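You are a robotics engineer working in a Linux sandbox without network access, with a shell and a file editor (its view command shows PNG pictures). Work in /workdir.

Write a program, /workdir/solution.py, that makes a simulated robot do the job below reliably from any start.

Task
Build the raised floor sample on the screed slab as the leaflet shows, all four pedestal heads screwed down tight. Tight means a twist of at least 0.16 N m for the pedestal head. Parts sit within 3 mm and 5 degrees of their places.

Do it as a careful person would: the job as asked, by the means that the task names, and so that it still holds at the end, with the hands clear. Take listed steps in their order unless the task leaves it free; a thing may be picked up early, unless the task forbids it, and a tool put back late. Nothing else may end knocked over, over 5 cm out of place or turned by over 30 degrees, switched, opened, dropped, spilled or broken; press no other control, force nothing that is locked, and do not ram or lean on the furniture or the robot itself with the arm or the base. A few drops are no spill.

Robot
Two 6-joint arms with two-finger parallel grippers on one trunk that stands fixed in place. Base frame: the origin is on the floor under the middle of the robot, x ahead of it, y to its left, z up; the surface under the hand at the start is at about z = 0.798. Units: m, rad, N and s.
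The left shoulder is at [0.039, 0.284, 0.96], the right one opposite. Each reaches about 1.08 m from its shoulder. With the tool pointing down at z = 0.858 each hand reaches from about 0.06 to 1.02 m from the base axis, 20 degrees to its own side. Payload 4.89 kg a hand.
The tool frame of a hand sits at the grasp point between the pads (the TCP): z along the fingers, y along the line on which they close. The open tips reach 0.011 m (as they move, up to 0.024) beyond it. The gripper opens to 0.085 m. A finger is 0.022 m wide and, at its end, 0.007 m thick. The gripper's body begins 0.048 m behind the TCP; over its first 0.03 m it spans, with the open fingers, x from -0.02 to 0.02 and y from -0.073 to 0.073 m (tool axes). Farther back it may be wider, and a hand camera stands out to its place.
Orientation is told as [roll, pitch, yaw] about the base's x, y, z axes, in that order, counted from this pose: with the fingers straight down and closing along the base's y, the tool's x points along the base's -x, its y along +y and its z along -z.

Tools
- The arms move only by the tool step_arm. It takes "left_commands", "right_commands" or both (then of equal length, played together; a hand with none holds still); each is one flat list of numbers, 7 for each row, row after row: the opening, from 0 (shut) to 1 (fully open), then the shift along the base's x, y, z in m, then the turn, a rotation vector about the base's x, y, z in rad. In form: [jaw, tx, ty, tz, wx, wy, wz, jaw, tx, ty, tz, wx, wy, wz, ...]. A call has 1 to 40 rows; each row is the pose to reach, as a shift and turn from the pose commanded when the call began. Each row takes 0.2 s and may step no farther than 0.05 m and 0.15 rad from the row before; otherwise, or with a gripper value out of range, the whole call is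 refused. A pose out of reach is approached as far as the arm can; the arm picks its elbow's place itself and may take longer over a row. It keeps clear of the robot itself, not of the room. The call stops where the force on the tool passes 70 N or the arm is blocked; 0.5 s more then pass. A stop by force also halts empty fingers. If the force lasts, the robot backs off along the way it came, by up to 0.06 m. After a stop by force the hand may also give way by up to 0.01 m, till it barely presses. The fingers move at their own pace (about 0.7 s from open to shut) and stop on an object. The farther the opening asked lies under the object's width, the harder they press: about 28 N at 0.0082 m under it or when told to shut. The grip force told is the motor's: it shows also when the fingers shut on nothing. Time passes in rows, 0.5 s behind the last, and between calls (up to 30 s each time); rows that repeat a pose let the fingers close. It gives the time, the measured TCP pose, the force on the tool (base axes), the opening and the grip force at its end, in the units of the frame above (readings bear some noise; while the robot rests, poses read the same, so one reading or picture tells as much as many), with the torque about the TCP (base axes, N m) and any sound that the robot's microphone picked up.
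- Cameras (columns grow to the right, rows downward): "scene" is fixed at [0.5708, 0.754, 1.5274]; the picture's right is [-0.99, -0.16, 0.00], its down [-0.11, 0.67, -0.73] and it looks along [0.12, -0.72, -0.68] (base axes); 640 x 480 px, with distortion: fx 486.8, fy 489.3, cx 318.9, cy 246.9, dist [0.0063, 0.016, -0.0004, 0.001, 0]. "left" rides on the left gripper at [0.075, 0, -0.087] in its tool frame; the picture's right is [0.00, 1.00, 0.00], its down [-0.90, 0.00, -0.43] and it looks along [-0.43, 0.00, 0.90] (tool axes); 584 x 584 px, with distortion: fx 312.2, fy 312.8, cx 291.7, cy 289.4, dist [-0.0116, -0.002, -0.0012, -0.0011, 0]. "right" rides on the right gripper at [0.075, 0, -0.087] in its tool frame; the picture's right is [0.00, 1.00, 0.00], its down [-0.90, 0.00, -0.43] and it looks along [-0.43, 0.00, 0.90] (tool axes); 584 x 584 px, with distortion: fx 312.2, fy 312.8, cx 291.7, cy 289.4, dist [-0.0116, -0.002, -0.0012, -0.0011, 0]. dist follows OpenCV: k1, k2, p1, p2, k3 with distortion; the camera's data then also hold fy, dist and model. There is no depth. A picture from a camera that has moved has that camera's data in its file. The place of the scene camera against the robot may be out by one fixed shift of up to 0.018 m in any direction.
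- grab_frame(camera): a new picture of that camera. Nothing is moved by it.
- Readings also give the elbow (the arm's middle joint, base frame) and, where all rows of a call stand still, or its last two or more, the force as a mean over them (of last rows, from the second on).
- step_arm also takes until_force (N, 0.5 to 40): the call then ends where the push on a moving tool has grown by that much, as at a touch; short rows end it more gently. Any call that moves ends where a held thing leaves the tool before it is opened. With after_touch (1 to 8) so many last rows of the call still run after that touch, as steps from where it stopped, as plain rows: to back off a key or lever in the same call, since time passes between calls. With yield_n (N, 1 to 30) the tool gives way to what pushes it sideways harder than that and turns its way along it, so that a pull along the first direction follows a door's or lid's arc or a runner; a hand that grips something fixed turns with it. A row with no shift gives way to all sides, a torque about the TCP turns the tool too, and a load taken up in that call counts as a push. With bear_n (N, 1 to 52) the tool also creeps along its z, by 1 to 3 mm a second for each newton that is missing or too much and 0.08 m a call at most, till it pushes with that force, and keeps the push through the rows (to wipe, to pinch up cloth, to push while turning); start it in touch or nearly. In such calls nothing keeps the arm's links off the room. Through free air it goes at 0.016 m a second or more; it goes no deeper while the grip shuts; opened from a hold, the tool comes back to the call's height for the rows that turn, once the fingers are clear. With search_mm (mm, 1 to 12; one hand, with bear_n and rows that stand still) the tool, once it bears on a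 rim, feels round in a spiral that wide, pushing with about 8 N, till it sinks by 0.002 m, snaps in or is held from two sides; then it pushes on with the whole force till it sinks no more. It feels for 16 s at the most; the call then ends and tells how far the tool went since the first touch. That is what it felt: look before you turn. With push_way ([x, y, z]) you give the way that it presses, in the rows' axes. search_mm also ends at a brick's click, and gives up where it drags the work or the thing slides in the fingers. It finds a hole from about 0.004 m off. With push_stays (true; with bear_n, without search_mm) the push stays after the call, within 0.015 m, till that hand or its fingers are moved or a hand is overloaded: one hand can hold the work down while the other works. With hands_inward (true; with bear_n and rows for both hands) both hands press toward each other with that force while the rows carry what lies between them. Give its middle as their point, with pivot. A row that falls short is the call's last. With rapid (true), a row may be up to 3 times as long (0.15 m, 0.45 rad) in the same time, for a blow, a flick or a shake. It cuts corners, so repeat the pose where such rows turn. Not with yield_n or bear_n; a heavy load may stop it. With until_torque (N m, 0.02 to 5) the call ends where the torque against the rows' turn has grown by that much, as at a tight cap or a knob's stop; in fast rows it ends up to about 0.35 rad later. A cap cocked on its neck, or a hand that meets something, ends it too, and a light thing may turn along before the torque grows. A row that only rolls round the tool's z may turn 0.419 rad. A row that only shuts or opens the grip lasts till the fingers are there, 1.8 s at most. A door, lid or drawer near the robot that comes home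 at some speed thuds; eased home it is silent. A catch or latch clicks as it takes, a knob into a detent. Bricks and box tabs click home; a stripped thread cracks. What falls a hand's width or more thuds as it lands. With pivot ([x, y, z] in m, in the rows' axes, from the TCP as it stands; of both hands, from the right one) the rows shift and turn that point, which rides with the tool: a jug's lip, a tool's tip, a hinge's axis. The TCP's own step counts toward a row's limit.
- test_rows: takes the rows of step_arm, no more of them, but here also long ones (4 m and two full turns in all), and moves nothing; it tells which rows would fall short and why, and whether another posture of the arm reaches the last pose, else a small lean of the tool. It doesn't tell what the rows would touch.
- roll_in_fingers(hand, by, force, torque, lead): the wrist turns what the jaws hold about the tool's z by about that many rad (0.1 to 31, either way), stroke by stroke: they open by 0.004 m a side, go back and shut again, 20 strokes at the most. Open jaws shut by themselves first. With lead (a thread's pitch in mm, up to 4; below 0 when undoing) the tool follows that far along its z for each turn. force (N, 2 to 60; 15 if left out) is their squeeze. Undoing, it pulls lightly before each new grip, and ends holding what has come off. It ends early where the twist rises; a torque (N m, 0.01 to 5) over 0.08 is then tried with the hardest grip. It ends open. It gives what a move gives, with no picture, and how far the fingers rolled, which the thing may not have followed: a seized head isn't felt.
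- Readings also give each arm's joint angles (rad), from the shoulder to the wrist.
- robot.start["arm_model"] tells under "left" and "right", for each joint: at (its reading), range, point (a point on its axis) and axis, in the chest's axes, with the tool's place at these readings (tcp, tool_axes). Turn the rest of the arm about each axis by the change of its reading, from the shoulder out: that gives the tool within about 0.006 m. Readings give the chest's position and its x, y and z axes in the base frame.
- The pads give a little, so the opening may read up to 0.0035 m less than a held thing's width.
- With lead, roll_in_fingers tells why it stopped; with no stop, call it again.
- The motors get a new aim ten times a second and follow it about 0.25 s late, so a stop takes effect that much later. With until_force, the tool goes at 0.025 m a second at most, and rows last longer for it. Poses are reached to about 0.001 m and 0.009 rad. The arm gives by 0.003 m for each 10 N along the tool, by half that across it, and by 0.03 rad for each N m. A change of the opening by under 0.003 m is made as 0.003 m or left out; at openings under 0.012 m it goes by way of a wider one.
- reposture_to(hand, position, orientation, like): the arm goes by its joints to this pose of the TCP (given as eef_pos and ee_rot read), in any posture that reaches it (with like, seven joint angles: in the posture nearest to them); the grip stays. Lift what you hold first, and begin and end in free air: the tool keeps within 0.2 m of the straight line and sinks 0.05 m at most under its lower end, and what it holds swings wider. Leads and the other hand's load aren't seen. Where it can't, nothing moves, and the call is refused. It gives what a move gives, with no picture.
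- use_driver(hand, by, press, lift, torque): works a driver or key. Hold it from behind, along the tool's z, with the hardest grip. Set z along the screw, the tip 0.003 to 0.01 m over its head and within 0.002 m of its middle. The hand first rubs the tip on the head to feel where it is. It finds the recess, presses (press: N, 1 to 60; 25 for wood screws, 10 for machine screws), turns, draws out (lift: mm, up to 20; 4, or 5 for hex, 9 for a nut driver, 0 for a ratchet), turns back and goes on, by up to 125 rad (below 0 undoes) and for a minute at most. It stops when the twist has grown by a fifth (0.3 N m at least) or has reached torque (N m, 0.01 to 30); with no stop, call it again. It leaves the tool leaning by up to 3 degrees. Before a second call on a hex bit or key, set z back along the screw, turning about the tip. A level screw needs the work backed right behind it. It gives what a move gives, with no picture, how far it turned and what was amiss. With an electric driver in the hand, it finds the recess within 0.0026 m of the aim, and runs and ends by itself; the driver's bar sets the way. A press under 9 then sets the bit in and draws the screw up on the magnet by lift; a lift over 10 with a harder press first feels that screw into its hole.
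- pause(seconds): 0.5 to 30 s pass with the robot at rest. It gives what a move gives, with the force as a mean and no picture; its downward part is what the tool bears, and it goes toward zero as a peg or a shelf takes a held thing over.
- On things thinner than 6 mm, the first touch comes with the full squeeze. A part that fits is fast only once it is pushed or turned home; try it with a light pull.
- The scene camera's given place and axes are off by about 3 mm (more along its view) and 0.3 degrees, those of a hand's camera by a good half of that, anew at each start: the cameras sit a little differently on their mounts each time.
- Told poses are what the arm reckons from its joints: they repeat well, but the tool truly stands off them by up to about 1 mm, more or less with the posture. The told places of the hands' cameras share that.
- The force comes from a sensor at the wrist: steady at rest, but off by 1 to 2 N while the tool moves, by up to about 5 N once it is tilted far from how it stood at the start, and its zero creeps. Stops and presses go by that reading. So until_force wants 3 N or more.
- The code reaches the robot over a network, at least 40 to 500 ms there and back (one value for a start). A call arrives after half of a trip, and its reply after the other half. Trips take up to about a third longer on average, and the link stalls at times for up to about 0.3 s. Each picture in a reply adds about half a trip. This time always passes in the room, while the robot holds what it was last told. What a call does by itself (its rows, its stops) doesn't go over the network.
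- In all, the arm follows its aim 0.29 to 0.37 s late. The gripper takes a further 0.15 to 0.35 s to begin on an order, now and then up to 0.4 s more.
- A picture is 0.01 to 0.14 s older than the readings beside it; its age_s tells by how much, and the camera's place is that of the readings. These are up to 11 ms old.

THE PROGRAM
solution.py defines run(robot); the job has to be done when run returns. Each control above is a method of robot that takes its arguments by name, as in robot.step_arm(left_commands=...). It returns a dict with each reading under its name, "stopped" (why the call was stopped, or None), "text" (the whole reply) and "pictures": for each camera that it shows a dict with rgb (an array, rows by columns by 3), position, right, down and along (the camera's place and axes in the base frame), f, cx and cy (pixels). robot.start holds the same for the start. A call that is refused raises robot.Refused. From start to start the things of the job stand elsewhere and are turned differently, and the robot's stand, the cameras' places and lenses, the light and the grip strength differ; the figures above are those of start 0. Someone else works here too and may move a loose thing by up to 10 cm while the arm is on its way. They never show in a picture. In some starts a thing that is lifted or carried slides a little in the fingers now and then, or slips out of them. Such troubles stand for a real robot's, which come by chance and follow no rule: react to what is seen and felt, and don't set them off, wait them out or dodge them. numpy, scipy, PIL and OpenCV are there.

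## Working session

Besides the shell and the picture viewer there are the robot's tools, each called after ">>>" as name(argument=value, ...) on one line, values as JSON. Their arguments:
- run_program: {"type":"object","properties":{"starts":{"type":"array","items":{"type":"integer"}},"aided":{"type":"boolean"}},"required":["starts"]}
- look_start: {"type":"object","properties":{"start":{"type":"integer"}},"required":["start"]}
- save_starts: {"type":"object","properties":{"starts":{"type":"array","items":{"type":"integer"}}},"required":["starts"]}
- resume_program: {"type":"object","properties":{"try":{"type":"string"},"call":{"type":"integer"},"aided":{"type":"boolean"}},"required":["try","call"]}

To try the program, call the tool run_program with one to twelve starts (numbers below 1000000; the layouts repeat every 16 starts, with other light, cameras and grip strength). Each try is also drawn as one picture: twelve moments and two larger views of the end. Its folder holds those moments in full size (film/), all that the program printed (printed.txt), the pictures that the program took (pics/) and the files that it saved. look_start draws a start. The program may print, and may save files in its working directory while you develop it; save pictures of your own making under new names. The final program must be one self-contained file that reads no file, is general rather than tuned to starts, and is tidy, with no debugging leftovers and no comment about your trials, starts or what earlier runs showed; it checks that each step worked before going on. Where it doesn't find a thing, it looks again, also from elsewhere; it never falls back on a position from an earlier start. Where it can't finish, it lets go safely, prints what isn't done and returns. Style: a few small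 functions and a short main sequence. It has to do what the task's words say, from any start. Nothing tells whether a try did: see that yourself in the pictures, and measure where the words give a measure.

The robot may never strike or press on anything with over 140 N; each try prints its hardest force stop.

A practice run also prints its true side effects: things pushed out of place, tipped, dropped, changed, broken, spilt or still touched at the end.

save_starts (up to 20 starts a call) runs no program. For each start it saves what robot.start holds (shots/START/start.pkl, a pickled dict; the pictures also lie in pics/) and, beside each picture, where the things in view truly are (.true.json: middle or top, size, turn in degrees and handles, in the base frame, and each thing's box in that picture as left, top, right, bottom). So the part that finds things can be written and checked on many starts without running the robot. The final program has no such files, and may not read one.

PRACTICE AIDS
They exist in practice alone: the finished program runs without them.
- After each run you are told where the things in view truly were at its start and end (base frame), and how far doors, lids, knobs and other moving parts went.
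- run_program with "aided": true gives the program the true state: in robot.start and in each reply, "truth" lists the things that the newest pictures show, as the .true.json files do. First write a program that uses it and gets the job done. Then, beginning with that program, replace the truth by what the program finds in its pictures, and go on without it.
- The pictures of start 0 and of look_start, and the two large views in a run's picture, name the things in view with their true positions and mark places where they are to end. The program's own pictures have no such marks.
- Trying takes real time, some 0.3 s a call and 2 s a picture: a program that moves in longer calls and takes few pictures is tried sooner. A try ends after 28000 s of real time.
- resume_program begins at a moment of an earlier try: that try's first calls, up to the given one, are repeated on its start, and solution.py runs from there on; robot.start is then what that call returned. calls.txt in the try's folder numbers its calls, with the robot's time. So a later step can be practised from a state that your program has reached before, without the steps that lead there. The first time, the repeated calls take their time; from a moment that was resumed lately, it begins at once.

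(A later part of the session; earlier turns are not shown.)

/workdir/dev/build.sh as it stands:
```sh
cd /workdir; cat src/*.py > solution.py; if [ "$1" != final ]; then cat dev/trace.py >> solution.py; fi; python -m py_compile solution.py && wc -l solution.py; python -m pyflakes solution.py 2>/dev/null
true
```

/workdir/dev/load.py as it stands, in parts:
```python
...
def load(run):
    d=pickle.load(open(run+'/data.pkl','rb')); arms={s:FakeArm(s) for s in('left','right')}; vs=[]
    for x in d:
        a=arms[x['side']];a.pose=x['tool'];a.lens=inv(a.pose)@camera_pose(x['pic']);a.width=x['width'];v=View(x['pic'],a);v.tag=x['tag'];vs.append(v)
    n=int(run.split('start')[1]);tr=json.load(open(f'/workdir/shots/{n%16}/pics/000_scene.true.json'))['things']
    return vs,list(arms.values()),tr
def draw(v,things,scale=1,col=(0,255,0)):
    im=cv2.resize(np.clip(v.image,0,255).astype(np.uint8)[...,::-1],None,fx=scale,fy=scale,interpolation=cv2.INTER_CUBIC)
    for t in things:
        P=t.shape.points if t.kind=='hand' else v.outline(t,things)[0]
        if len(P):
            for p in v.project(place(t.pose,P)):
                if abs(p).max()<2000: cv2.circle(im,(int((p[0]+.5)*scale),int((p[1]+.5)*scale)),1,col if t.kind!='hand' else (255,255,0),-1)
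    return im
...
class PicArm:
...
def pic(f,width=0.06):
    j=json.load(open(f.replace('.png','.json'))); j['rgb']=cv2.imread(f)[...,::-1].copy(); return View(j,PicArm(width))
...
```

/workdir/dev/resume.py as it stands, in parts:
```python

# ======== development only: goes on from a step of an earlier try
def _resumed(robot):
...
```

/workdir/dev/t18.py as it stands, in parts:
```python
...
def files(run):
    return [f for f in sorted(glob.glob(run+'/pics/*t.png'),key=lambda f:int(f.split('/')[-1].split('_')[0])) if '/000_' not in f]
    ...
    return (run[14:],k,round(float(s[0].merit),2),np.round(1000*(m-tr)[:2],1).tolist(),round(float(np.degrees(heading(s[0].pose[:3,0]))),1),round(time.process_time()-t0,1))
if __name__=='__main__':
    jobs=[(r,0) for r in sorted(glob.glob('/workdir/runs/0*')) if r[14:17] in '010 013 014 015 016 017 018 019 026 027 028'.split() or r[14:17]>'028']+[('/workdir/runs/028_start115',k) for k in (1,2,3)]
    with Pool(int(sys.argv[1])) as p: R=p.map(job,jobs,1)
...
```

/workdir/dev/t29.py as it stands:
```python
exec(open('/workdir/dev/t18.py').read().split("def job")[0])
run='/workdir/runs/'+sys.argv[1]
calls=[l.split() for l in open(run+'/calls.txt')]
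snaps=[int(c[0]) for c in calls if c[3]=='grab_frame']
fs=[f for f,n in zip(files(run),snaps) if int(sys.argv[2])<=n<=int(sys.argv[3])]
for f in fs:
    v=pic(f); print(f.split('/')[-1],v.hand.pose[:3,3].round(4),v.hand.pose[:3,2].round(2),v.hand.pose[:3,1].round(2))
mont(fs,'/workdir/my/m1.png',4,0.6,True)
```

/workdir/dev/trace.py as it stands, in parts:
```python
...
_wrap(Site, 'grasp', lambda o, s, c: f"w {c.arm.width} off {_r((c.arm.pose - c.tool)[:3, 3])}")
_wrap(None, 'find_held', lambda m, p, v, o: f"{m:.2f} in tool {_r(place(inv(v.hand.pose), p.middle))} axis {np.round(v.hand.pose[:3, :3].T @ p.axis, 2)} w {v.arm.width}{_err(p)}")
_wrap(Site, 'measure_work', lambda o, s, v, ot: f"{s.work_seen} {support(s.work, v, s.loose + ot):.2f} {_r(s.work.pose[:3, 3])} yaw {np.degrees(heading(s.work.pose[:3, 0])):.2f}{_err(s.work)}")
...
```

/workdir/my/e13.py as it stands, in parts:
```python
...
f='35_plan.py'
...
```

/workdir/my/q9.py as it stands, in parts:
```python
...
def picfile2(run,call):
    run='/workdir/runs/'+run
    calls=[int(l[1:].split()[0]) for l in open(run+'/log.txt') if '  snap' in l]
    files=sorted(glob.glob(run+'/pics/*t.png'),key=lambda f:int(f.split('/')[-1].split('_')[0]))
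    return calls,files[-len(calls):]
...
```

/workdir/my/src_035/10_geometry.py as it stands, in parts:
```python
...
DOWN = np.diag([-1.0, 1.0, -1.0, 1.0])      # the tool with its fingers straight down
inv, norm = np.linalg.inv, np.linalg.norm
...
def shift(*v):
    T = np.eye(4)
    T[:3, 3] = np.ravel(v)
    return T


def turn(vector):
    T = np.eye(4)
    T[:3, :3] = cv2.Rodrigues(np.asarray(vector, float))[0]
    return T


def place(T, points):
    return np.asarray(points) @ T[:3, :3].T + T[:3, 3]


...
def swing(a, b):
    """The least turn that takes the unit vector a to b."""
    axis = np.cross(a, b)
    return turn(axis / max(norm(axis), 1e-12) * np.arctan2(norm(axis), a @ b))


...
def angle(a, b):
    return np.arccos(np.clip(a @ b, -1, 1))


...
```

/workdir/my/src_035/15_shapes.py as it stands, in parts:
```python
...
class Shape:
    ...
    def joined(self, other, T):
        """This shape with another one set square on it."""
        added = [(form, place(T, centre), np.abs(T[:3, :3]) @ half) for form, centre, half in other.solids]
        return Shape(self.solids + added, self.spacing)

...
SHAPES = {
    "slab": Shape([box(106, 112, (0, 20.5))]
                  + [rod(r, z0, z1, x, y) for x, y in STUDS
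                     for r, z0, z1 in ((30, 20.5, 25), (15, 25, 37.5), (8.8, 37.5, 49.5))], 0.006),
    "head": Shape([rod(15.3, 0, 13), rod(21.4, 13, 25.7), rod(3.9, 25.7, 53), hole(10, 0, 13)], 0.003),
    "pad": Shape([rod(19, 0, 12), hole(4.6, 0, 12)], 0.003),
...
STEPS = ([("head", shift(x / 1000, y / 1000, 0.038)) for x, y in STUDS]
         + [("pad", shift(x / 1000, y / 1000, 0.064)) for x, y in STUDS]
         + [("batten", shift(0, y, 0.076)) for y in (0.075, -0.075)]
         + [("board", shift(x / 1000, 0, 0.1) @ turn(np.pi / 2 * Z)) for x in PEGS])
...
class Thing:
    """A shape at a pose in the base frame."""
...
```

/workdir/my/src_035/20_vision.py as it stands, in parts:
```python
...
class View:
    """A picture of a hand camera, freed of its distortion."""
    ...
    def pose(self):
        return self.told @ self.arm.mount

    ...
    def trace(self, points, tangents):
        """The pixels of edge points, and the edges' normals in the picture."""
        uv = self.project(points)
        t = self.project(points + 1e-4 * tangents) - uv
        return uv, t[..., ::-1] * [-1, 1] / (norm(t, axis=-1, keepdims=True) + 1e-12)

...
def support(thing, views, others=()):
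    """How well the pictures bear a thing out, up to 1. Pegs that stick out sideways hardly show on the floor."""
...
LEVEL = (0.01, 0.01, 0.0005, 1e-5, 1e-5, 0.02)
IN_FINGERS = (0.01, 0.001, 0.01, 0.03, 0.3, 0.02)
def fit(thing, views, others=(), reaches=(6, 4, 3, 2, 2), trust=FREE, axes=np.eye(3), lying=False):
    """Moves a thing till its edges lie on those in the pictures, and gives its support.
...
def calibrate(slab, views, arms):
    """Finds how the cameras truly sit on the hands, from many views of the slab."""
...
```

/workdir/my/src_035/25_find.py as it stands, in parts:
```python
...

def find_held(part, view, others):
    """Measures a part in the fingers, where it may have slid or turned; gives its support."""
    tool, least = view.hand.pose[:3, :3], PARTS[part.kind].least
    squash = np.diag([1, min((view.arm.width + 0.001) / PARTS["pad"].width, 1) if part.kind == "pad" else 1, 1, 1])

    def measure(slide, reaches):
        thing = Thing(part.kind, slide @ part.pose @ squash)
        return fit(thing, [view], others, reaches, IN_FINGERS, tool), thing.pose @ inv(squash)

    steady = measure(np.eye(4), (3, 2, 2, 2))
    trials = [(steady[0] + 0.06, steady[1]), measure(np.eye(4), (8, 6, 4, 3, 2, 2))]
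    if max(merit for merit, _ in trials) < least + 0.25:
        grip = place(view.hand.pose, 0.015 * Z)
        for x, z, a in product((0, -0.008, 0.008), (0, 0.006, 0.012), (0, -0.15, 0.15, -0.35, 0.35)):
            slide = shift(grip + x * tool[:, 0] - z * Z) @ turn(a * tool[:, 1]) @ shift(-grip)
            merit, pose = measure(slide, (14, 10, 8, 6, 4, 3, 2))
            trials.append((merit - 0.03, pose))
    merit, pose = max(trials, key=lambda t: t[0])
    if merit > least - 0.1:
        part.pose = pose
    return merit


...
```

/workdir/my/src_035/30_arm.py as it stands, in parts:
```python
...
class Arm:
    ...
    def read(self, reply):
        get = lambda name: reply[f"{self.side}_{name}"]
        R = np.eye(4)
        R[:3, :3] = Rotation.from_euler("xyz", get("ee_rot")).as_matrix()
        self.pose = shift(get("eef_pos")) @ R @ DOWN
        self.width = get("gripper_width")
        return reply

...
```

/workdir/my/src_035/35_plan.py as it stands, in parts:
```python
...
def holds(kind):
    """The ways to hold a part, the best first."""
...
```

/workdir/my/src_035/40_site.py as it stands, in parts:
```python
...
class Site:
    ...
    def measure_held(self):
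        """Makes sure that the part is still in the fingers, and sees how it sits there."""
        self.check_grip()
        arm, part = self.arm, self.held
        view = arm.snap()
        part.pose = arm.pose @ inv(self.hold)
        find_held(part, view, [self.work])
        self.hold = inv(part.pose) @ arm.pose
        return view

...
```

View /workdir/my/m1.png

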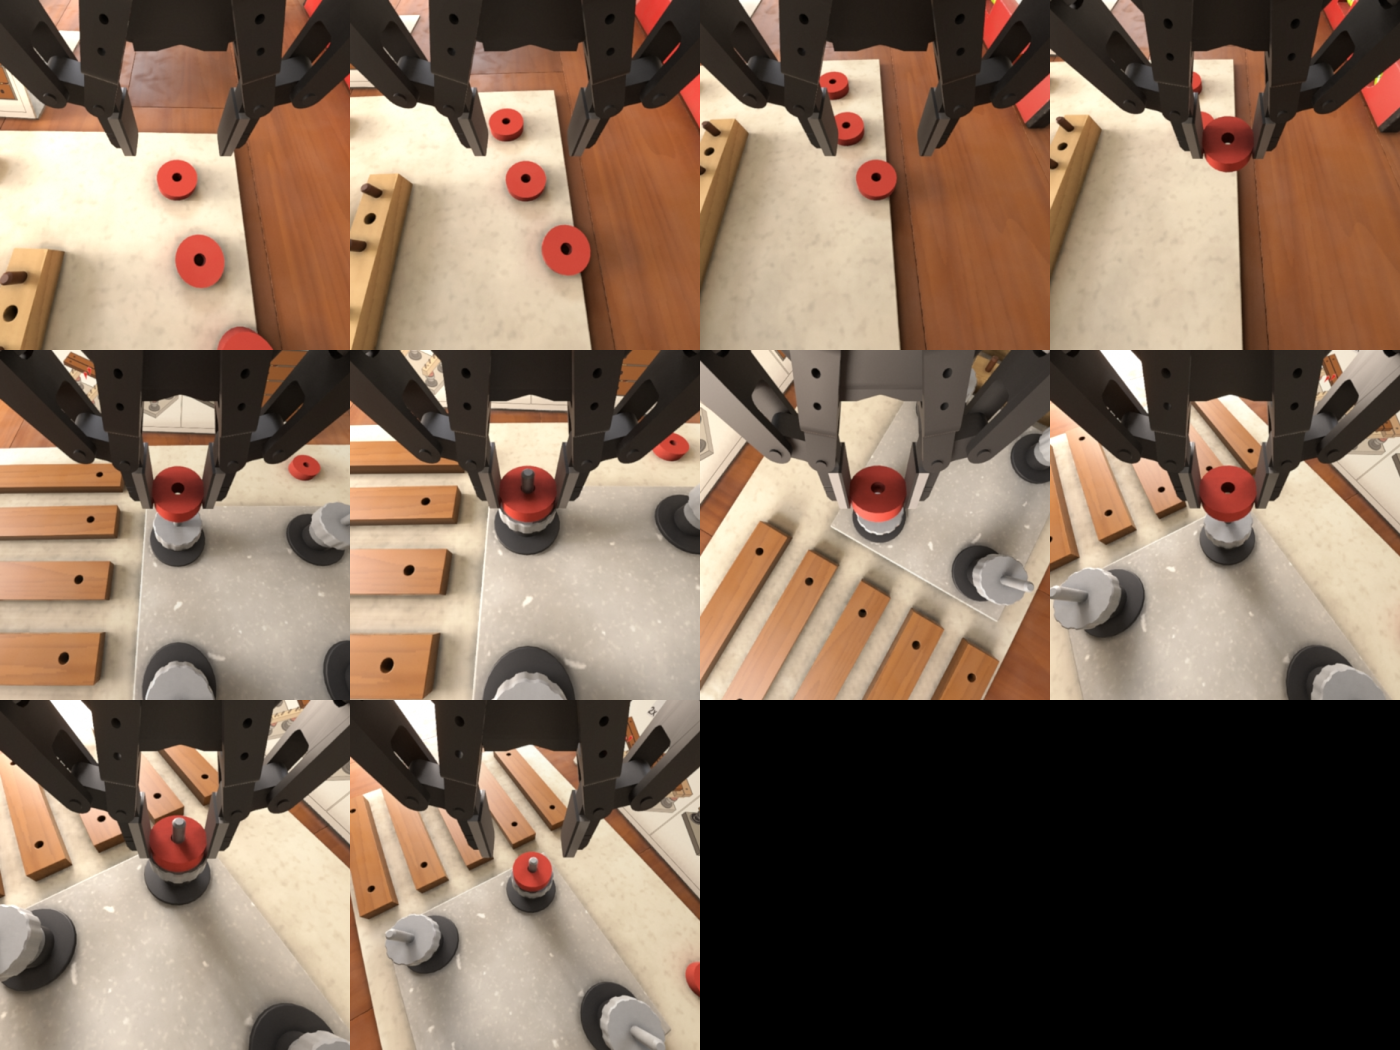

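```bash
cd /workdir && cat > dev/t30.py <<'E'
exec(open('/workdir/dev/t18.py').read().split("def job")[0])
run='/workdir/runs/035_start143'
fs=files(run); arms={s:PicArm(.085) for s in('left','right')}
def view(f,w):
    j=json.load(open(f.replace('.png','.json'))); j['rgb']=cv2.imread(f)[...,::-1].copy(); a=arms[f.split('_')[-1][:-4]]; a.width=w; return View(j,a)
slab=Thing('slab',shift(.702,.05,.807)); calibrate(slab,[view(f,.085) for f in fs[:22]],list(arms.values()))
for kind,seat in STEPS[:4]: slab.shape=slab.shape.joined(SHAPES[kind],seat)
hold=holds('pad')[0].pose; ims=[]
for W in (.035,.033):
  hold=holds('pad')[0].pose
  for n in (249,251,253,257,259,261):
    v=view(f'{run}/pics/{n}_right.png',W); part=Thing('pad',v.hand.pose@inv(hold))
    m=find_held(part,v,[slab]); hold=inv(part.pose)@v.hand.pose
    if n>249: fit(slab,[v],[part],trust=LEVEL)
    print(n,round(m,2),(1000*place(inv(v.hand.pose),part.middle)).round(1),(v.hand.pose[:3,:3].T@part.axis).round(2),(1000*place(inv(slab.pose@STEPS[4][1]),part.pose[:3,3])).round(1))
    ims.append(draw(v,[part,slab],3)[500:1050,600:1150])
cv2.imwrite('my/m1.png',np.vstack([np.hstack(ims[:3]),np.hstack(ims[3:6])]))
E
python dev/t30.py
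```

```text
249 0.83 [-2.1 -0.3 21.6] [ 0.02  0.   -1.  ] [ -26.  -445.1   -6.9]
251 0.84 [-2.3 -0.3 21.9] [ 0.02 -0.   -1.  ] [ 2.7  0.5 34.3]
253 0.82 [ 3.1 -0.3 14.6] [-0.06 -0.   -1.  ] [-4.5 -0.   6. ]
257 0.88 [ 1.1 -0.2 16.9] [-0.02 -0.01 -1.  ] [ 2.4  0.6 40.1]
259 0.9 [ 0.3 -0.2 17.8] [-0.01 -0.01 -1.  ] [-2.2 -1.3 37.3]
261 0.85 [ 0.7 -0.1 17.1] [-0.01 -0.01 -1.  ] [-1.1 -1.1  1.9]
249 0.83 [-0.5 -0.3 19.5] [ 0.01 -0.   -1.  ] [ -24.  -444.2   -5.1]
251 0.85 [-0.6 -0.2 19.6] [ 0.   -0.01 -1.  ] [ 1.8  0.5 36.1]
253 0.78 [ 6.8 -0.1  9.8] [-0.11 -0.01 -0.99] [-8.3  0.1 10.9]
257 0.68 [ 6.9 -0.2  9.6] [-0.12 -0.   -0.99] [ 0.8  3.7 49.2]
259 0.73 [ 3.3 -0.2 14.1] [-0.05 -0.01 -1.  ] [-3.9 -4.  40.9]
261 0.8 [ 4.4 -0.  12.6] [-0.06 -0.01 -1.  ] [-3.1 -4.4  6.5]
```

View /workdir/my/m1.png

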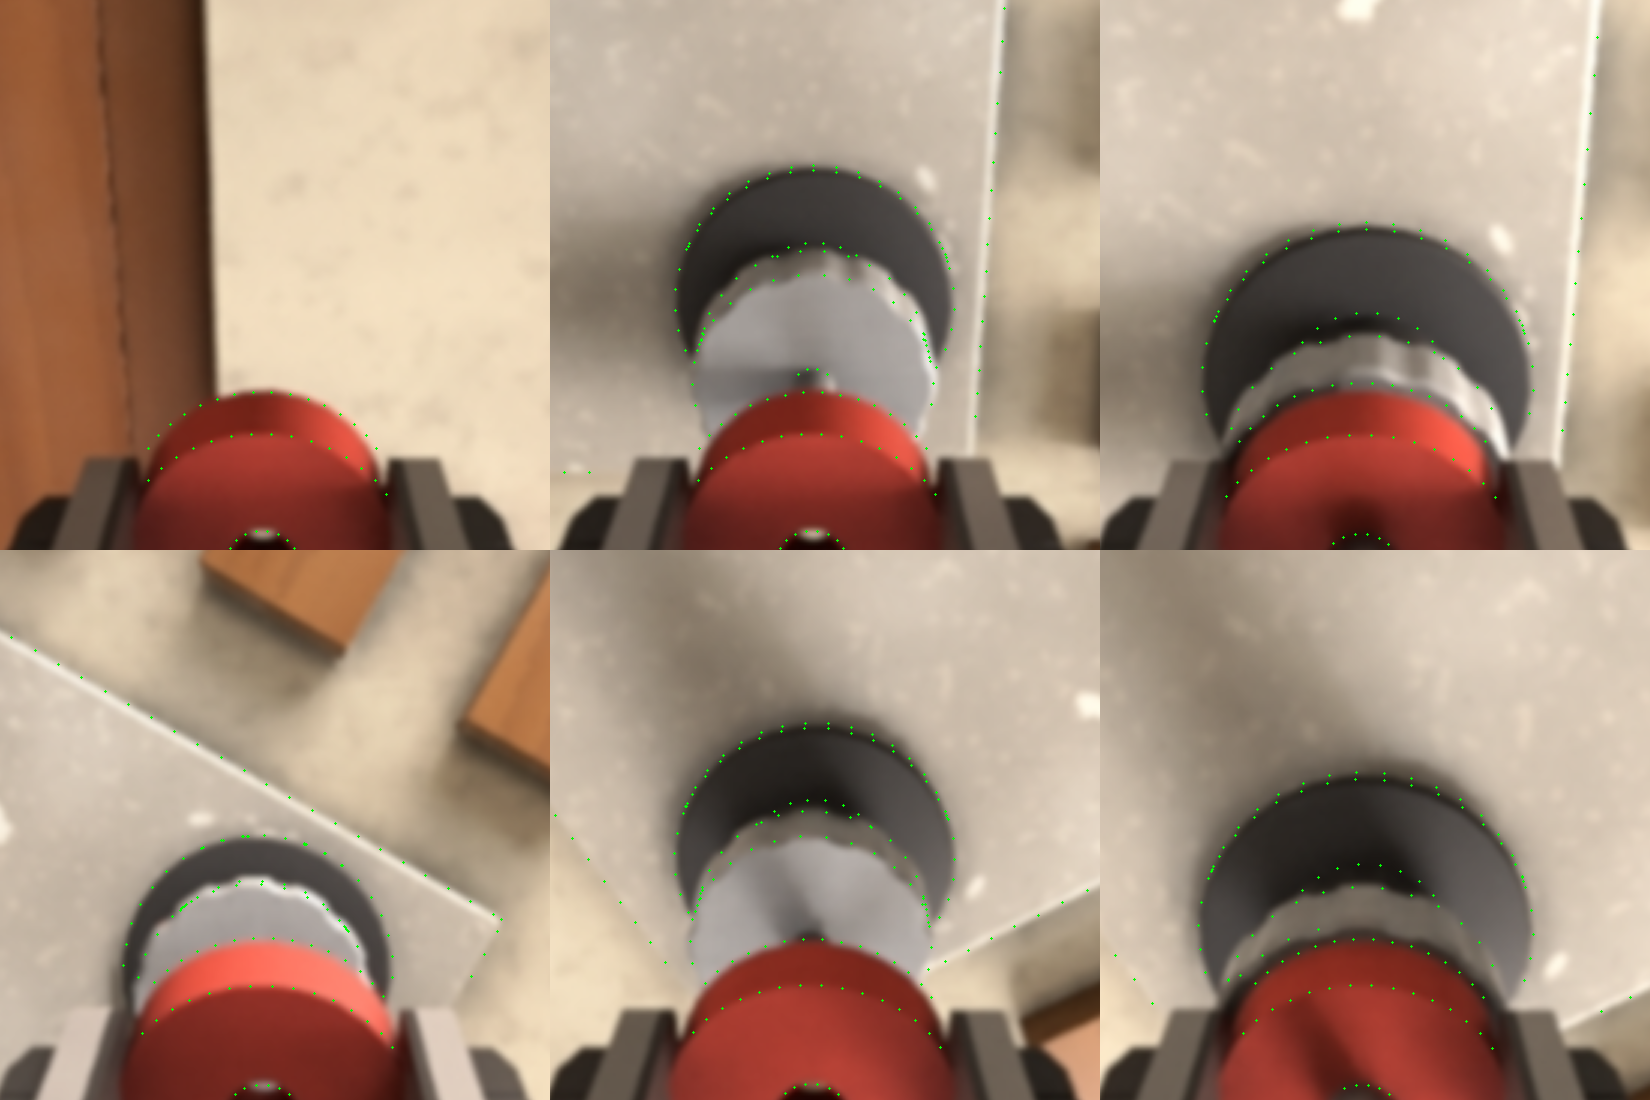

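```bash
cd /workdir && ls -d runs/*/log.txt | sed 's/runs\///;s/\/log.txt//' | tr '\n' ' '; echo; cat runs/035_start143/pics/253_right.json | cut -c1-600; echo; python - <<'E'
import glob,re,collections
import numpy as np
D=collections.defaultdict(list)
for f in sorted(glob.glob('runs/0[12]*/log.txt')):
    if f[5:8]<'013': continue
    for l in open(f):
        m=re.search(r'misfit (\w+) \[([-\d.inf]+), ([-\d.]+)\]',l)
        if m: D[m[1]].append((float(m[2]),float(m[3]),f[5:17],l.split()[0]))
for k,v in D.items():
    a=np.array([x[:2] for x in v]); print(k,len(v),np.percentile(a[:,0],[50,90,97]),[x for x in v if x[0]>2.0])
E
```

```text
008_start32 008_start36 008_start47 009_start32 009_start33 009_start34 009_start36 009_start39 009_start47 010_start35 010_start37 010_start38 010_start40 010_start41 010_start42 010_start43 010_start44 010_start45 010_start46 010_start49 010_start63 012_start12 012_start15 013_start53 013_start56 013_start57 013_start58 013_start60 013_start65 014_start64 014_start66 014_start67 014_start68 014_start69 014_start70 015_start71 015_start72 015_start73 015_start74 015_start75 015_start76 016_start77 016_start78 016_start79 016_start80 016_start81 016_start82 017_start83 017_start84 017_start85 017_start86 017_start87 017_start88 018_start89 018_start90 018_start91 018_start92 018_start93 018_start94 019_start100 019_start95 019_start96 019_start97 019_start98 019_start99 020_start97 021_start97 022_start75 023_start75 024_start71 025_start72 026_start101 026_start102 026_start103 026_start104 026_start105 026_start106 033_start140 
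{"position": [0.6901, 0.1244, 0.9857], "right": [0.0144, 0.9999, -0.0051], "down": [0.9112, -0.0111, 0.4118], "along": [0.4117, -0.0105, -0.9112], "f": 312.2, "cx": 291.7, "cy": 289.4, "fy": 312.8, "dist": [-0.0116, -0.002, -0.0012, -0.0011, 0], "model": "radial", "age_s": 0.024}

head 195 [0.4 0.8 1. ] [(2.2, 0.3, '015_start73/', '[220'), (6.2, -6.3, '016_start80/', '[100')]
pad 377 [ 2. nan nan] [(inf, -14.3, '013_start56/', '[260'), (inf, -12.6, '013_start60/', '[243'), (inf, -14.0, '014_start64/', '[243'), (inf, -14.2, '015_start76/', '[284'), (3.9, 4.7, '016_start77/', '[294'), (4.2, 4.0, '016_start77/', '[301'), (12.4, 2.3, '016_start77/', '[338'), (3.8, 2.7, '016_start77/', '[345'), (5.9, 4.6, '016_start77/', '[350'), (4.8, 3.9, '016_start77/', '[357'), (5.3, 4.3, '016_start77/', '[362'), (5.9, 5.0, '016_start77/', '[383'), (5.2, 3.6, '016_start77/', '[390'), (4.9, 3.5, '016_start77/', '[427'), (4.9, 3.5, '016_start77/', '[432'), (5.7, 4.7, '016_start77/', '[439'), (5.6, 4.3, '016_start77/', '[446'), (4.7, 3.5, '016_start77/', '[453'), (inf, -0.0, '016_start77/', '[504'), (4.5, 4.5, '016_start77/', '[511'), (inf, 4.8, '016_start77/', '[534'), (3.9, 2.6, '016_start77/', '[541'), (4.3, 3.1, '016_start77/', '[546'), (4.1, 2.8, '016_start77/', '[567'), (5.0, 4.2, '016_start77/', '[572'), (2.7, 2.0, '016_start77/', '[579'), (3.0, 3.7, '016_start77/', '[596'), (3.9, 3.0, '016_start77/', '[601'), (3.5, 3.2, '016_start77/', '[606'), (5.6, 5.7, '016_start77/', '[627'), (3.1, 2.3, '016_start77/', '[634'), (4.7, 3.5, '016_start77/', '[641'), (4.5, 4.4, '016_start77/', '[648'), (3.2, 2.4, '016_start77/', '[655'), (3.8, 3.1, '016_start77/', '[715'), (3.0, 1.8, '016_start77/', '[720'), (4.6, 4.0, '016_start77/', '[725'), (2.8, 1.9, '016_start77/', '[744'), (4.5, 4.0, '016_start77/',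 '[749'), (11.2, 5.0, '016_start77/', '[756'), (3.6, 2.7, '016_start77/', '[763'), (2.7, 1.4, '016_start77/', '[768'), (inf, 4.4, '016_start77/', '[773'), (4.6, 3.9, '016_start77/', '[780'), (inf, 4.6, '016_start77/', '[787'), (6.7, 6.3, '016_start77/', '[806'), (3.3, 1.9, '016_start77/', '[813'), (inf, -0.4, '016_start77/', '[818'), (4.4, 3.1, '016_start79/', '[275'), (5.1, 3.5, '016_start79/', '[280'), (4.1, 2.8, '016_start79/', '[287'), (inf, 11.5, '016_start79/', '[307'), (4.9, 3.6, '016_start79/', '[314'), (inf, 10.7, '016_start79/', '[336'), (4.8, 3.4, '016_start79/', '[343'), (4.4, 3.3, '016_start79/', '[366'), (11.8, 1.8, '016_start79/', '[371'), (6.1, 5.0, '016_start79/', '[378'), (5.1, 4.1, '016_start79/', '[385'), (6.5, 5.7, '016_start79/', '[392'), (6.7, 5.8, '016_start79/', '[413'), (5.6, 4.2, '016_start79/', '[420'), (5.1, 3.7, '016_start79/', '[443'), (5.1, 3.3, '016_start79/', '[450'), (5.5, 3.9, '016_start79/', '[471'), (3.1, 1.7, '016_start79/', '[478'), (5.1, 4.0, '016_start79/', '[483'), (inf, -0.0, '016_start79/', '[504'), (5.8, 4.7, '016_start79/', '[511'), (4.4, 2.7, '016_start79/', '[536'), (inf, -2.7, '016_start79/', '[543'), (5.3, 3.7, '016_start79/', '[550'), (6.8, 6.0, '016_start79/', '[569'), (5.8, 4.5, '016_start79/', '[576'), (6.4, 5.3, '016_start79/', '[597'), (4.4, 3.1, '016_start79/', '[604'), (4.7, 3.4, '016_start79/', '[609'), (4.6, 4.8, '016_start79/', '[638'), (4.3, 4.2, '016_start79/', '[645'), (5.2, 4.7, '016_start79/', '[666'), (4.6, 4.2, '016_start79/', '[673'), (4.4, 4.7, '016_start79/', '[698'), (4.7, 5.3, '016_start79/', '[705'), (inf, -0.7, '016_start79/', '[712'), (4.1, 4.4, '016_start79/', '[733'), (4.6, 4.5, '016_start79/', '[740'), (6.8, 6.8, '016_start79/', '[747'), (6.4, 6.3, '016_start79/', '[754'), (6.2, 6.1, '016_start79/',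 '[761'), (4.1, 3.1, '016_start79/', '[796'), (inf, -0.4, '016_start79/', '[801'), (4.6, 4.8, '016_start79/', '[808'), (3.2, 3.6, '016_start79/', '[815'), (2.7, 2.9, '016_start79/', '[836'), (2.5, 2.5, '016_start79/', '[841'), (4.9, 3.7, '016_start79/', '[861'), (inf, -1.0, '016_start79/', '[868'), (6.1, 5.0, '016_start79/', '[889'), (inf, 4.6, '016_start79/', '[896'), (4.7, 4.0, '016_start79/', '[968'), (inf, -1.6, '016_start79/', '[975'), (4.4, 3.3, '016_start79/', '[996'), (4.1, 3.3, '016_start79/', '[1001'), (2.7, 1.8, '016_start79/', '[1008'), (5.6, 5.6, '016_start79/', '[1027'), (5.1, 5.7, '016_start80/', '[266'), (5.8, 4.5, '016_start80/', '[358'), (6.6, 5.5, '016_start80/', '[365'), (5.6, 5.7, '016_start81/', '[314'), (9.2, 10.5, '016_start81/', '[321'), (inf, 8.4, '016_start81/', '[329'), (6.8, 7.3, '016_start81/', '[348'), (7.2, 8.1, '016_start81/', '[355'), (4.7, 4.8, '016_start81/', '[376'), (6.1, 6.6, '016_start81/', '[383'), (2.2, 1.6, '016_start81/', '[404'), (inf, -10.2, '016_start81/', '[423'), (inf, -1.2, '016_start81/', '[430'), (inf, -0.8, '016_start82/', '[289'), (2.4, 2.0, '016_start82/', '[296'), (inf, -0.6, '016_start82/', '[312'), (6.3, 6.1, '016_start82/', '[319'), (4.3, 4.2, '016_start82/', '[354'), (6.2, 7.6, '016_start82/', '[363'), (inf, -0.7, '016_start82/', '[386'), (5.4, 4.5, '016_start82/', '[393'), (5.0, 3.8, '016_start82/', '[414'), (6.3, 5.9, '016_start82/', '[421'), (6.2, 5.9, '016_start82/', '[442'), (5.9, 5.3, '016_start82/', '[449'), (5.6, 4.7, '016_start82/', '[470'), (6.3, 5.9, '016_start82/', '[477'), (5.2, 4.2, '016_start82/', '[498'), (5.9, 5.3, '016_start82/', '[505'), (5.7, 5.1, '016_start82/', '[526'), (5.5, 4.8, '016_start82/', '[533'), (6.3, 5.9, '016_start82/', '[554'), (4.6, 3.4, '016_start82/', '[561'), (11.3, 3.6, '016_start82/',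 '[588'), (inf, 3.7, '016_start82/', '[595'), (inf, -0.4, '016_start82/', '[616'), (4.6, 3.0, '016_start82/', '[623'), (inf, -0.9, '016_start82/', '[628'), (4.6, 3.4, '016_start82/', '[647'), (inf, 3.7, '016_start82/', '[652'), (inf, 3.3, '016_start82/', '[659'), (4.5, 3.7, '016_start82/', '[666'), (inf, 9.1, '016_start82/', '[673'), (13.1, 3.1, '016_start82/', '[692'), (inf, 4.5, '016_start82/', '[699'), (2.9, 1.0, '016_start82/', '[722'), (13.8, 5.2, '016_start82/', '[727'), (5.9, 3.9, '016_start82/', '[734'), (5.4, 3.7, '016_start82/', '[753'), (4.2, 3.6, '016_start82/', '[758'), (6.1, 4.9, '016_start82/', '[765'), (6.0, 4.5, '016_start82/', '[772'), (inf, 11.0, '016_start82/', '[779'), (5.2, 4.7, '016_start82/', '[799'), (5.3, 4.5, '016_start82/', '[804'), (2.4, 0.9, '016_start82/', '[813'), (5.2, 4.2, '016_start82/', '[852'), (inf, -0.9, '016_start82/', '[859'), (inf, 0.3, '016_start82/', '[880'), (inf, -0.5, '016_start82/', '[887'), (inf, 3.5, '016_start82/', '[908'), (inf, -0.6, '016_start82/', '[915'), (5.3, 4.5, '016_start82/', '[936'), (inf, -0.7, '016_start82/', '[943'), (inf, 4.1, '016_start82/', '[964'), (inf, -0.7, '016_start82/', '[971'), (inf, 3.7, '016_start82/', '[992'), (inf, -0.4, '016_start82/', '[999'), (inf, 4.1, '016_start82/', '[1020'), (inf, 1.8, '016_start82/', '[1027'), (inf, 0.3, '016_start82/', '[1048'), (inf, -0.5, '016_start82/', '[1055'), (6.2, 6.6, '016_start82/', '[1081'), (7.3, 7.9, '016_start82/', '[1088'), (inf, -13.6, '017_start87/', '[227'), (inf, 4.0, '017_start88/', '[227'), (5.7, 4.3, '018_start89/', '[250'), (inf, -13.1, '018_start89/', '[257'), (inf, -12.0, '018_start94/', '[230'), (inf, -15.3, '019_start96/', '[265'), (inf, -13.9, '026_start104', '[215'), (inf, -11.4, '026_start105', '[227'), (inf, 3.9, '026_start106', '[224')]
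batten 96 [0.5   0.9   1.145] []
board 239 [0.6   1.1   1.686] [(2.1, 2.8, '016_start79/', '[1181'), (inf, 30.3, '016_start81/', '[662'), (4.4, 14.7, '016_start81/', '[672'), (inf, 7.9, '016_start82/', '[1215'), (2.2, 12.3, '026_start106', '[377')]
numpy/lib/_function_base_impl.py:4671: RuntimeWarning: invalid value encountered in subtract
  diff_b_a = subtract(b, a)
```

```bash
cd /workdir && grep -n -B14 -A8 "misfit pad \[inf" runs/026_start104/log.txt | cut -c1-190 | head -40; cat > dev/t31.py <<'E'
exec(open('/workdir/dev/t18.py').read().split("def job")[0])
import ast
def job(run):
    fs=files(run); L=open(run+'/log.txt').read().split('\n'); arms={s:PicArm(.085) for s in('left','right')}
    calls=[int(l[1:].split()[0]) for l in L if '  snap' in l]; F=dict(zip(calls,fs))
    def view(f,w):
        j=json.load(open(f.replace('.png','.json'))); j['rgb']=cv2.imread(f)[...,::-1].copy(); a=arms[f.split('_')[-1][:-4]]; a.width=w; return View(j,a)
    p=ast.literal_eval(re.search(r'survey slab (\[.*?\])','\n'.join(L))[1])
    slab=Thing('slab',shift(p[0]/1000,p[1]/1000,.807)); calibrate(slab,[view(f,.085) for f in fs[:22]],list(arms.values()))
    step=0; H=[]; out=[]
    for l in L:
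        if '========' in l: slab.shape=slab.shape.joined(SHAPES[STEPS[step][0]],STEPS[step][1]); step+=1
        m=re.search(r'\[(\d+) .*find_held ([-\d.]+) in tool (\[.*?\]) axis \[(.*?)\] w ([\d.]+)',l)
        if m: H.append((int(m[1]),float(m[2]),np.array(ast.literal_eval(m[3]))/1000,np.array(m[4].split(),float),float(m[5])))
        m=re.search(r'measure_work True [\d.]+ (\[.*?\]) yaw ([-\d.]+)',l)
        if m: slab.pose=shift(np.array(ast.literal_eval(m[1]))/1000)@turn(np.radians(float(m[2]))*Z)
        m=re.search(r'misfit (\w+) (\[.*?\])',l)
        if m and m[1] in sys.argv[1].split(','):
            kind=m[1]; a,b=H[-2:]
            v=view(F[a[0]],a[4]); ax=a[3]/norm(a[3]); T=v.hand.pose@shift(a[2])@swing(-Z,ax)@DOWN@shift(-SHAPES[kind].middle)
            part=Thing(kind,T); m0=find_held(part,v,[slab]); hold=inv(part.pose)@v.hand.pose
            out.append((run[14:],b[0],kind,m[2],a[1],b[1],m0,hold,slab.pose.copy(),step,F[b[0]],b[4],v.arm.mount.copy()))
    return out
if __name__=='__main__':
    runs=[r for r in sorted(glob.glob('/workdir/runs/0*')) if r[14:17] in '017 018 019 026'.split()]
    with Pool(2) as p: R=sum(p.map(job,runs,1),[])
    pickle.dump(R,open('/workdir/my/seated.pkl','wb')); print(len(R))
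E
python dev/t31.py pad,head,batten,board
```

```text
221-[206 t832]   snap left [422.2, -240.7, 978.1]
222-[206 t832] look {'pad': 4, 'batten': 2, 'board': 5} lost 0 sharp ['pad 0.93'] (0.3s)
223-[206 t832] choose pad left cost 0.1 at [496.9, -227.2, 812.7] tilt 0 lean 0 slant 0.00 open 0.054 hold [0.0, 0.0, 24.4]  (0.3s)
224-[208 t839]    step_arm left {'until_force': 5} [497.3, -227.8, 830.9] F [0.3, 0.1, -0.1] w 0.0541 None []
225-[209 t840] grasp w 0.0337 off [0.3, -0.5, 0.6] (0.0s)
226-[211 t842]   snap left [422.5, -238.5, 977.9]
227-[211 t842] find_held 0.79 in tool [0.3, -0.1, 18.7] axis [ 0.    0.01 -1.  ] w 0.0337 (0.0s)
228-[213 t849]   snap left [589.6, 222.8, 1019.0]
229-[213 t849] find_held 0.82 in tool [0.2, -0.0, 18.8] axis [ 0.  0. -1.] w 0.0337 (0.0s)
230-[213 t849] measure_work True 0.72 [601.4, 149.4, 807.4] yaw -0.04 (0.1s)
231-[214 t854]    step_arm left {'until_force': 5} [664.8, 224.4, 895.4] F [-0.3, -0.4, 0.0] w 0.0372 None []
232-[215 t854]   snap left [589.8, 223.9, 982.5]
233-[215 t854] find_held 0.71 in tool [2.9, -0.7, 31.5] axis [-0.17 -0.01 -0.98] w 0.0372 (0.3s)
234-[215 t854] measure_work True 0.68 [601.4, 149.6, 807.6] yaw -0.04 (0.0s)
235:[215 t854] misfit pad [inf, -13.9] (0.0s)
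236-[218 t858]   snap left [571.8, 225.6, 1016.9]
237-[218 t858] find_held 0.68 in tool [0.3, -0.0, 18.2] axis [ 0.01  0.   -1.  ] w 0.0372 (0.3s)
238-[218 t858] measure_work True 0.68 [601.1, 149.7, 807.5] yaw 0.00 (0.0s)
239-[220 t862]   snap left [589.3, 224.5, 1019.5]
240-[220 t862] find_held 0.82 in tool [0.4, -0.0, 18.3] axis [-0.  0. -1.] w 0.0372 (0.0s)
241-[220 t862] measure_work True 0.70 [601.1, 149.5, 807.7] yaw -0.02 (0.1s)
242-[221 t866]    step_arm left {'until_force': 5} [664.9, 224.6, 895.5] F [0.1, -0.5, -0.1] w 0.0372 None []
243-[222 t866]   snap left [589.2, 224.5, 982.0]
373
```

```bash
cd /workdir && cat > dev/t32.py <<'E'
exec(open('/workdir/dev/t18.py').read().split("def job")[0])
R=pickle.load(open('/workdir/my/seated.pkl','rb'))
shapes=[SHAPES['slab']]
for kind,seat in STEPS: shapes.append(shapes[-1].joined(SHAPES[kind],seat))
def job(r):
    run,n,kind,mis,ma,mb,m0,hold,P,step,f,w,mount=r
    v=pic(f,w); v.arm.mount=mount; slab=Thing('slab',P,shapes[step]); T=v.hand.pose@inv(hold)
    sq=np.diag([1,min((w+.001)/.038,1) if kind=='pad' else 1,1,1]); o=[]
    for oth in([slab],[]):
        part=Thing(kind,T); m=find_held(part,v,oth)
        o+=[support(Thing(kind,T@sq),[v],oth),m,1000*norm(part.pose[:3,3]-T[:3,3]),angle(part.axis,T[:3,2])]
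    return (run,n,kind,mis,m0,*o)
if __name__=='__main__':
    with Pool(2) as p: O=p.map(job,[r for r in R if r[2] in sys.argv[1].split(',')],4)
    np.set_printoptions(precision=2,suppress=True,linewidth=150)
    for kind in sys.argv[1].split(','):
        A=np.array([o[4:] for o in O if o[2]==kind]); print(kind,len(A),'before | unchanged fit moved tilt | same without occluder'); print(np.percentile(A,[0,10,50,90,100],axis=0))
        for o in O:
            if o[2]==kind and (o[7]>2 or o[8]>.1 or o[11]>2 or o[12]>.1): print(o[:2],o[3],np.array(o[4:]))
E
python dev/t32.py pad
```

```text
pad 105 before | unchanged fit moved tilt | same without occluder
[[ 0.72 -0.05  0.54  0.1   0.    0.06  0.54  0.04  0.  ]
 [ 0.78  0.55  0.63  0.29  0.    0.57  0.65  0.21  0.  ]
 [ 0.84  0.65  0.73  0.88  0.    0.64  0.71  1.07  0.  ]
 [ 0.92  0.77  0.84  1.58  0.01  0.73  0.79  1.75  0.  ]
 [ 0.99  0.91  0.97 12.99  0.34  0.82  0.88  6.35  0.11]]
('017_start85', 212) [0.6, -0.4] [0.85 0.58 0.66 7.06 0.09 0.65 0.69 1.35 0.  ]
('017_start88', 227) [inf, 4.0] [ 0.82  0.44  0.56 12.64  0.34  0.54  0.62  0.21  0.  ]
('017_start88', 248) [0.9, 0.5] [0.79 0.72 0.76 1.92 0.   0.73 0.77 2.29 0.  ]
('018_start94', 199) [1.1, -0.8] [0.76 0.58 0.68 2.26 0.01 0.59 0.68 2.65 0.01]
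('018_start94', 214) [0.3, 9.5] [0.75 0.7  0.77 1.96 0.   0.61 0.7  2.06 0.  ]
('018_start94', 230) [inf, -12.0] [0.79 0.48 0.54 1.93 0.   0.59 0.65 2.25 0.  ]
('019_start100', 239) [0.8, 0.4] [0.79 0.58 0.93 1.69 0.09 0.62 0.86 1.33 0.11]
('019_start96', 221) [1.6, -1.2] [0.84 0.52 0.65 1.39 0.   0.56 0.64 2.03 0.  ]
('026_start105', 227) [inf, -11.4] [ 0.8  -0.05  0.78 12.99  0.22  0.06  0.54  6.35  0.02]
('026_start106', 224) [inf, 3.9] [0.81 0.56 0.65 0.33 0.33 0.62 0.69 0.14 0.  ]
```

```bash
cd /workdir && python dev/t32.py head,batten,board; python dev/t29.py 026_start105 222 236; grep -n "^\[22[2-9]\|^\[23[0-6]" runs/026_start105/log.txt | grep -v snap | cut -c1-150
```

```text
head 96 before | unchanged fit moved tilt | same without occluder
[[0.46 0.4  0.47 0.02 0.   0.4  0.47 0.02 0.  ]
 [0.5  0.47 0.55 0.12 0.   0.47 0.55 0.12 0.  ]
 [0.57 0.55 0.61 0.26 0.   0.55 0.61 0.26 0.  ]
 [0.66 0.61 0.68 0.52 0.   0.61 0.68 0.52 0.  ]
 [0.72 0.67 0.74 0.85 0.02 0.67 0.74 0.85 0.02]]
batten 48 before | unchanged fit moved tilt | same without occluder
[[0.62 0.39 0.7  0.01 0.   0.39 0.7  0.01 0.  ]
 [0.74 0.7  0.76 0.04 0.   0.7  0.76 0.04 0.  ]
 [0.79 0.75 0.81 0.1  0.   0.75 0.81 0.1  0.  ]
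 [0.83 0.79 0.85 0.44 0.   0.79 0.85 0.44 0.  ]
 [0.86 0.8  0.87 0.62 0.01 0.8  0.87 0.62 0.01]]
board 124 before | unchanged fit moved tilt | same without occluder
[[0.55 0.24 0.74 0.04 0.   0.24 0.74 0.05 0.  ]
 [0.76 0.74 0.88 0.16 0.   0.74 0.89 0.16 0.  ]
 [0.85 0.87 0.95 0.38 0.   0.87 0.95 0.39 0.  ]
 [0.91 0.93 0.99 0.82 0.02 0.93 0.99 0.83 0.02]
 [0.96 0.97 1.03 1.56 0.08 0.97 1.03 1.56 0.08]]
259_left.png [ 0.6031 -0.2795  0.8912] [-0.  0. -1.] [0.06 1.   0.  ]
262_left.png [0.7641 0.1764 0.9337] [-0.   -0.01 -1.  ] [ 0.    1.   -0.01]
264_left.png [0.7649 0.1761 0.8956] [-0.   -0.03 -1.  ] [ 0.    1.   -0.03]
267_left.png [0.7597 0.1757 0.9432] [ 0.18 -0.02 -0.98] [-0.    1.   -0.02]
269_left.png [0.7649 0.1761 0.9268] [-0.01 -0.01 -1.  ] [-0.    1.   -0.01]
272_left.png [0.7653 0.1755 0.8939] [ 0. -0. -1.] [ 0.  1. -0.]
241:[223 t896] find_held 0.77 in tool [-0.9, -0.3, 20.0] axis [ 0.   -0.02 -1.  ] w 0.0354 (0.0s)
243:[225 t902] find_held 0.82 in tool [0.0, -0.2, 19.2] axis [ 0.   -0.03 -1.  ] w 0.0343 (0.0s)
244:[225 t902] measure_work True 0.69 [701.9, 99.9, 807.2] yaw 0.16 (0.1s)
245:[226 t907]    step_arm left {'until_force': 5} [765.3, 175.8, 895.3] F [0.0, 1.5, 0.6] w 0.0364 None []
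247:[227 t907] find_held 0.80 in tool [0.6, 0.1, 30.1] axis [-0.18 -0.02 -0.98] w 0.0364 (0.3s)
248:[227 t907] measure_work True 0.63 [701.7, 99.8, 806.9] yaw 0.12 (0.1s)
249:[227 t907] misfit pad [inf, -11.4] (0.0s)
251:[230 t912] find_held 0.68 in tool [0.1, -0.2, 13.2] axis [ 0.01 -0.01 -1.  ] w 0.0364 (0.3s)
252:[230 t912] measure_work True 0.66 [701.7, 100.0, 807.2] yaw 0.19 (0.0s)
254:[232 t914] find_held 0.85 in tool [0.2, -0.2, 13.2] axis [ 0.   -0.01 -1.  ] w 0.0364 (0.0s)
255:[232 t914] measure_work True 0.69 [702.0, 100.1, 807.4] yaw 0.19 (0.1s)
256:[233 t919]    step_arm left {'until_force': 5} [765.3, 174.9, 893.9] F [-0.8, 1.5, 1.9] w 0.0364 stopped in row 16 (left hand): the force on the t
257:[234 t921]    step_arm left {'bear_n': 6, 'push_way': [0, 0, -1]} [765.3, 174.8, 893.8] F [-1.4, 1.8, 6.7] w 0.0364 None []
259:[235 t921] find_held 0.86 in tool [0.5, -0.3, 12.9] axis [-0.   -0.01 -1.  ] w 0.0364 (0.0s)
260:[235 t921] measure_work True 0.67 [702.1, 100.0, 807.0] yaw 0.21 (0.0s)
261:[235 t921] misfit pad [0.3, 3.8] (0.0s)
```

View /workdir/my/m1.png

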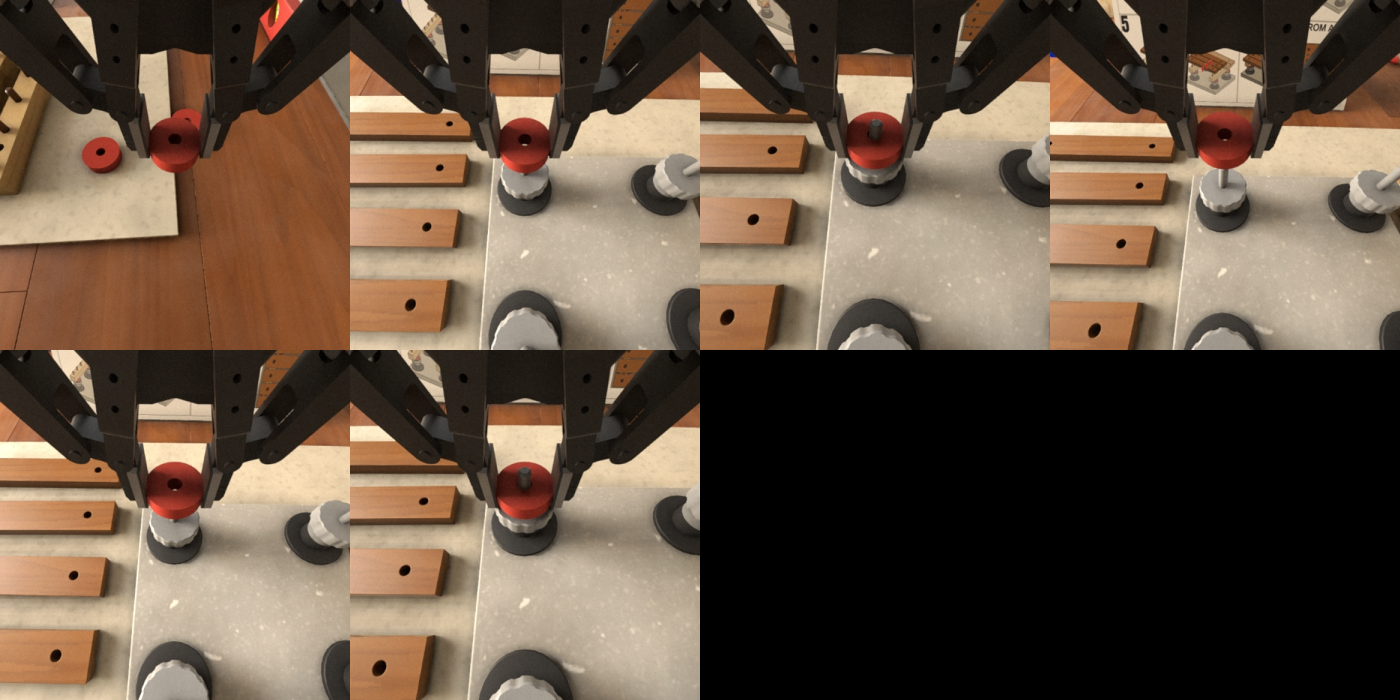

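```bash
cd /workdir && python - <<'E'
import sys; sys.path.insert(0,'dev')
def sub(f,a,b):
    s=open(f).read(); assert s.count(a)==1,(a,s.count(a)); open(f,'w').write(s.replace(a,b))
sub('src/25_find.py','def find_held(part, view, others):','def find_held(part, view):')
sub('src/25_find.py','return fit(thing, [view], others, reaches, IN_FINGERS, tool)','return fit(thing, [view], (), reaches, IN_FINGERS, tool)')
sub('src/40_site.py','find_held(part, view, [self.work])','find_held(part, view)')
sub('dev/trace.py',"lambda m, p, v, o: f\"{m:.2f} in tool","lambda m, p, v: f\"{m:.2f} in tool")
sub('dev/t30.py','find_held(part,v,[slab])','find_held(part,v)')
sub('dev/t30.py','for W in (.035,.033):','for W in (.035,.036,.037):')
E
grep -n "find_held" src/*.py; python dev/t30.py | grep -E "^(251|253)"
```

```text
src/25_find.py:201:def find_held(part, view):
src/40_site.py:149:        find_held(part, view)
251 0.84 [-2.3 -0.3 21.9] [ 0.02 -0.   -1.  ] [ 2.7  0.5 34.3]
253 0.77 [ 0.7 -0.2 17.5] [-0.01 -0.   -1.  ] [-2.  -0.   3.1]
251 0.79 [-3.3 -0.3 23.2] [ 0.04  0.   -1.  ] [ 4.7  0.4 32.5]
253 0.78 [ 0.1 -0.3 18.3] [-0.01 -0.01 -1.  ] [-1.2 -0.1  2.1]
251 0.71 [-2.8 -0.2 22.6] [ 0.03  0.01 -1.  ] [ 4.1  0.4 33.2]
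253 0.78 [-0.7 -0.3 19.4] [ 0. -0. -1.] [-0.3 -0.2  1. ]
```

```bash
cd /workdir && bash dev/build.sh final && mkdir -p my/src_036 && cp src/*.py my/src_036/ && md5sum solution.py
```

```text
1580 solution.py
43acc8aac2313ce95bb3db531957be0b  solution.py
```

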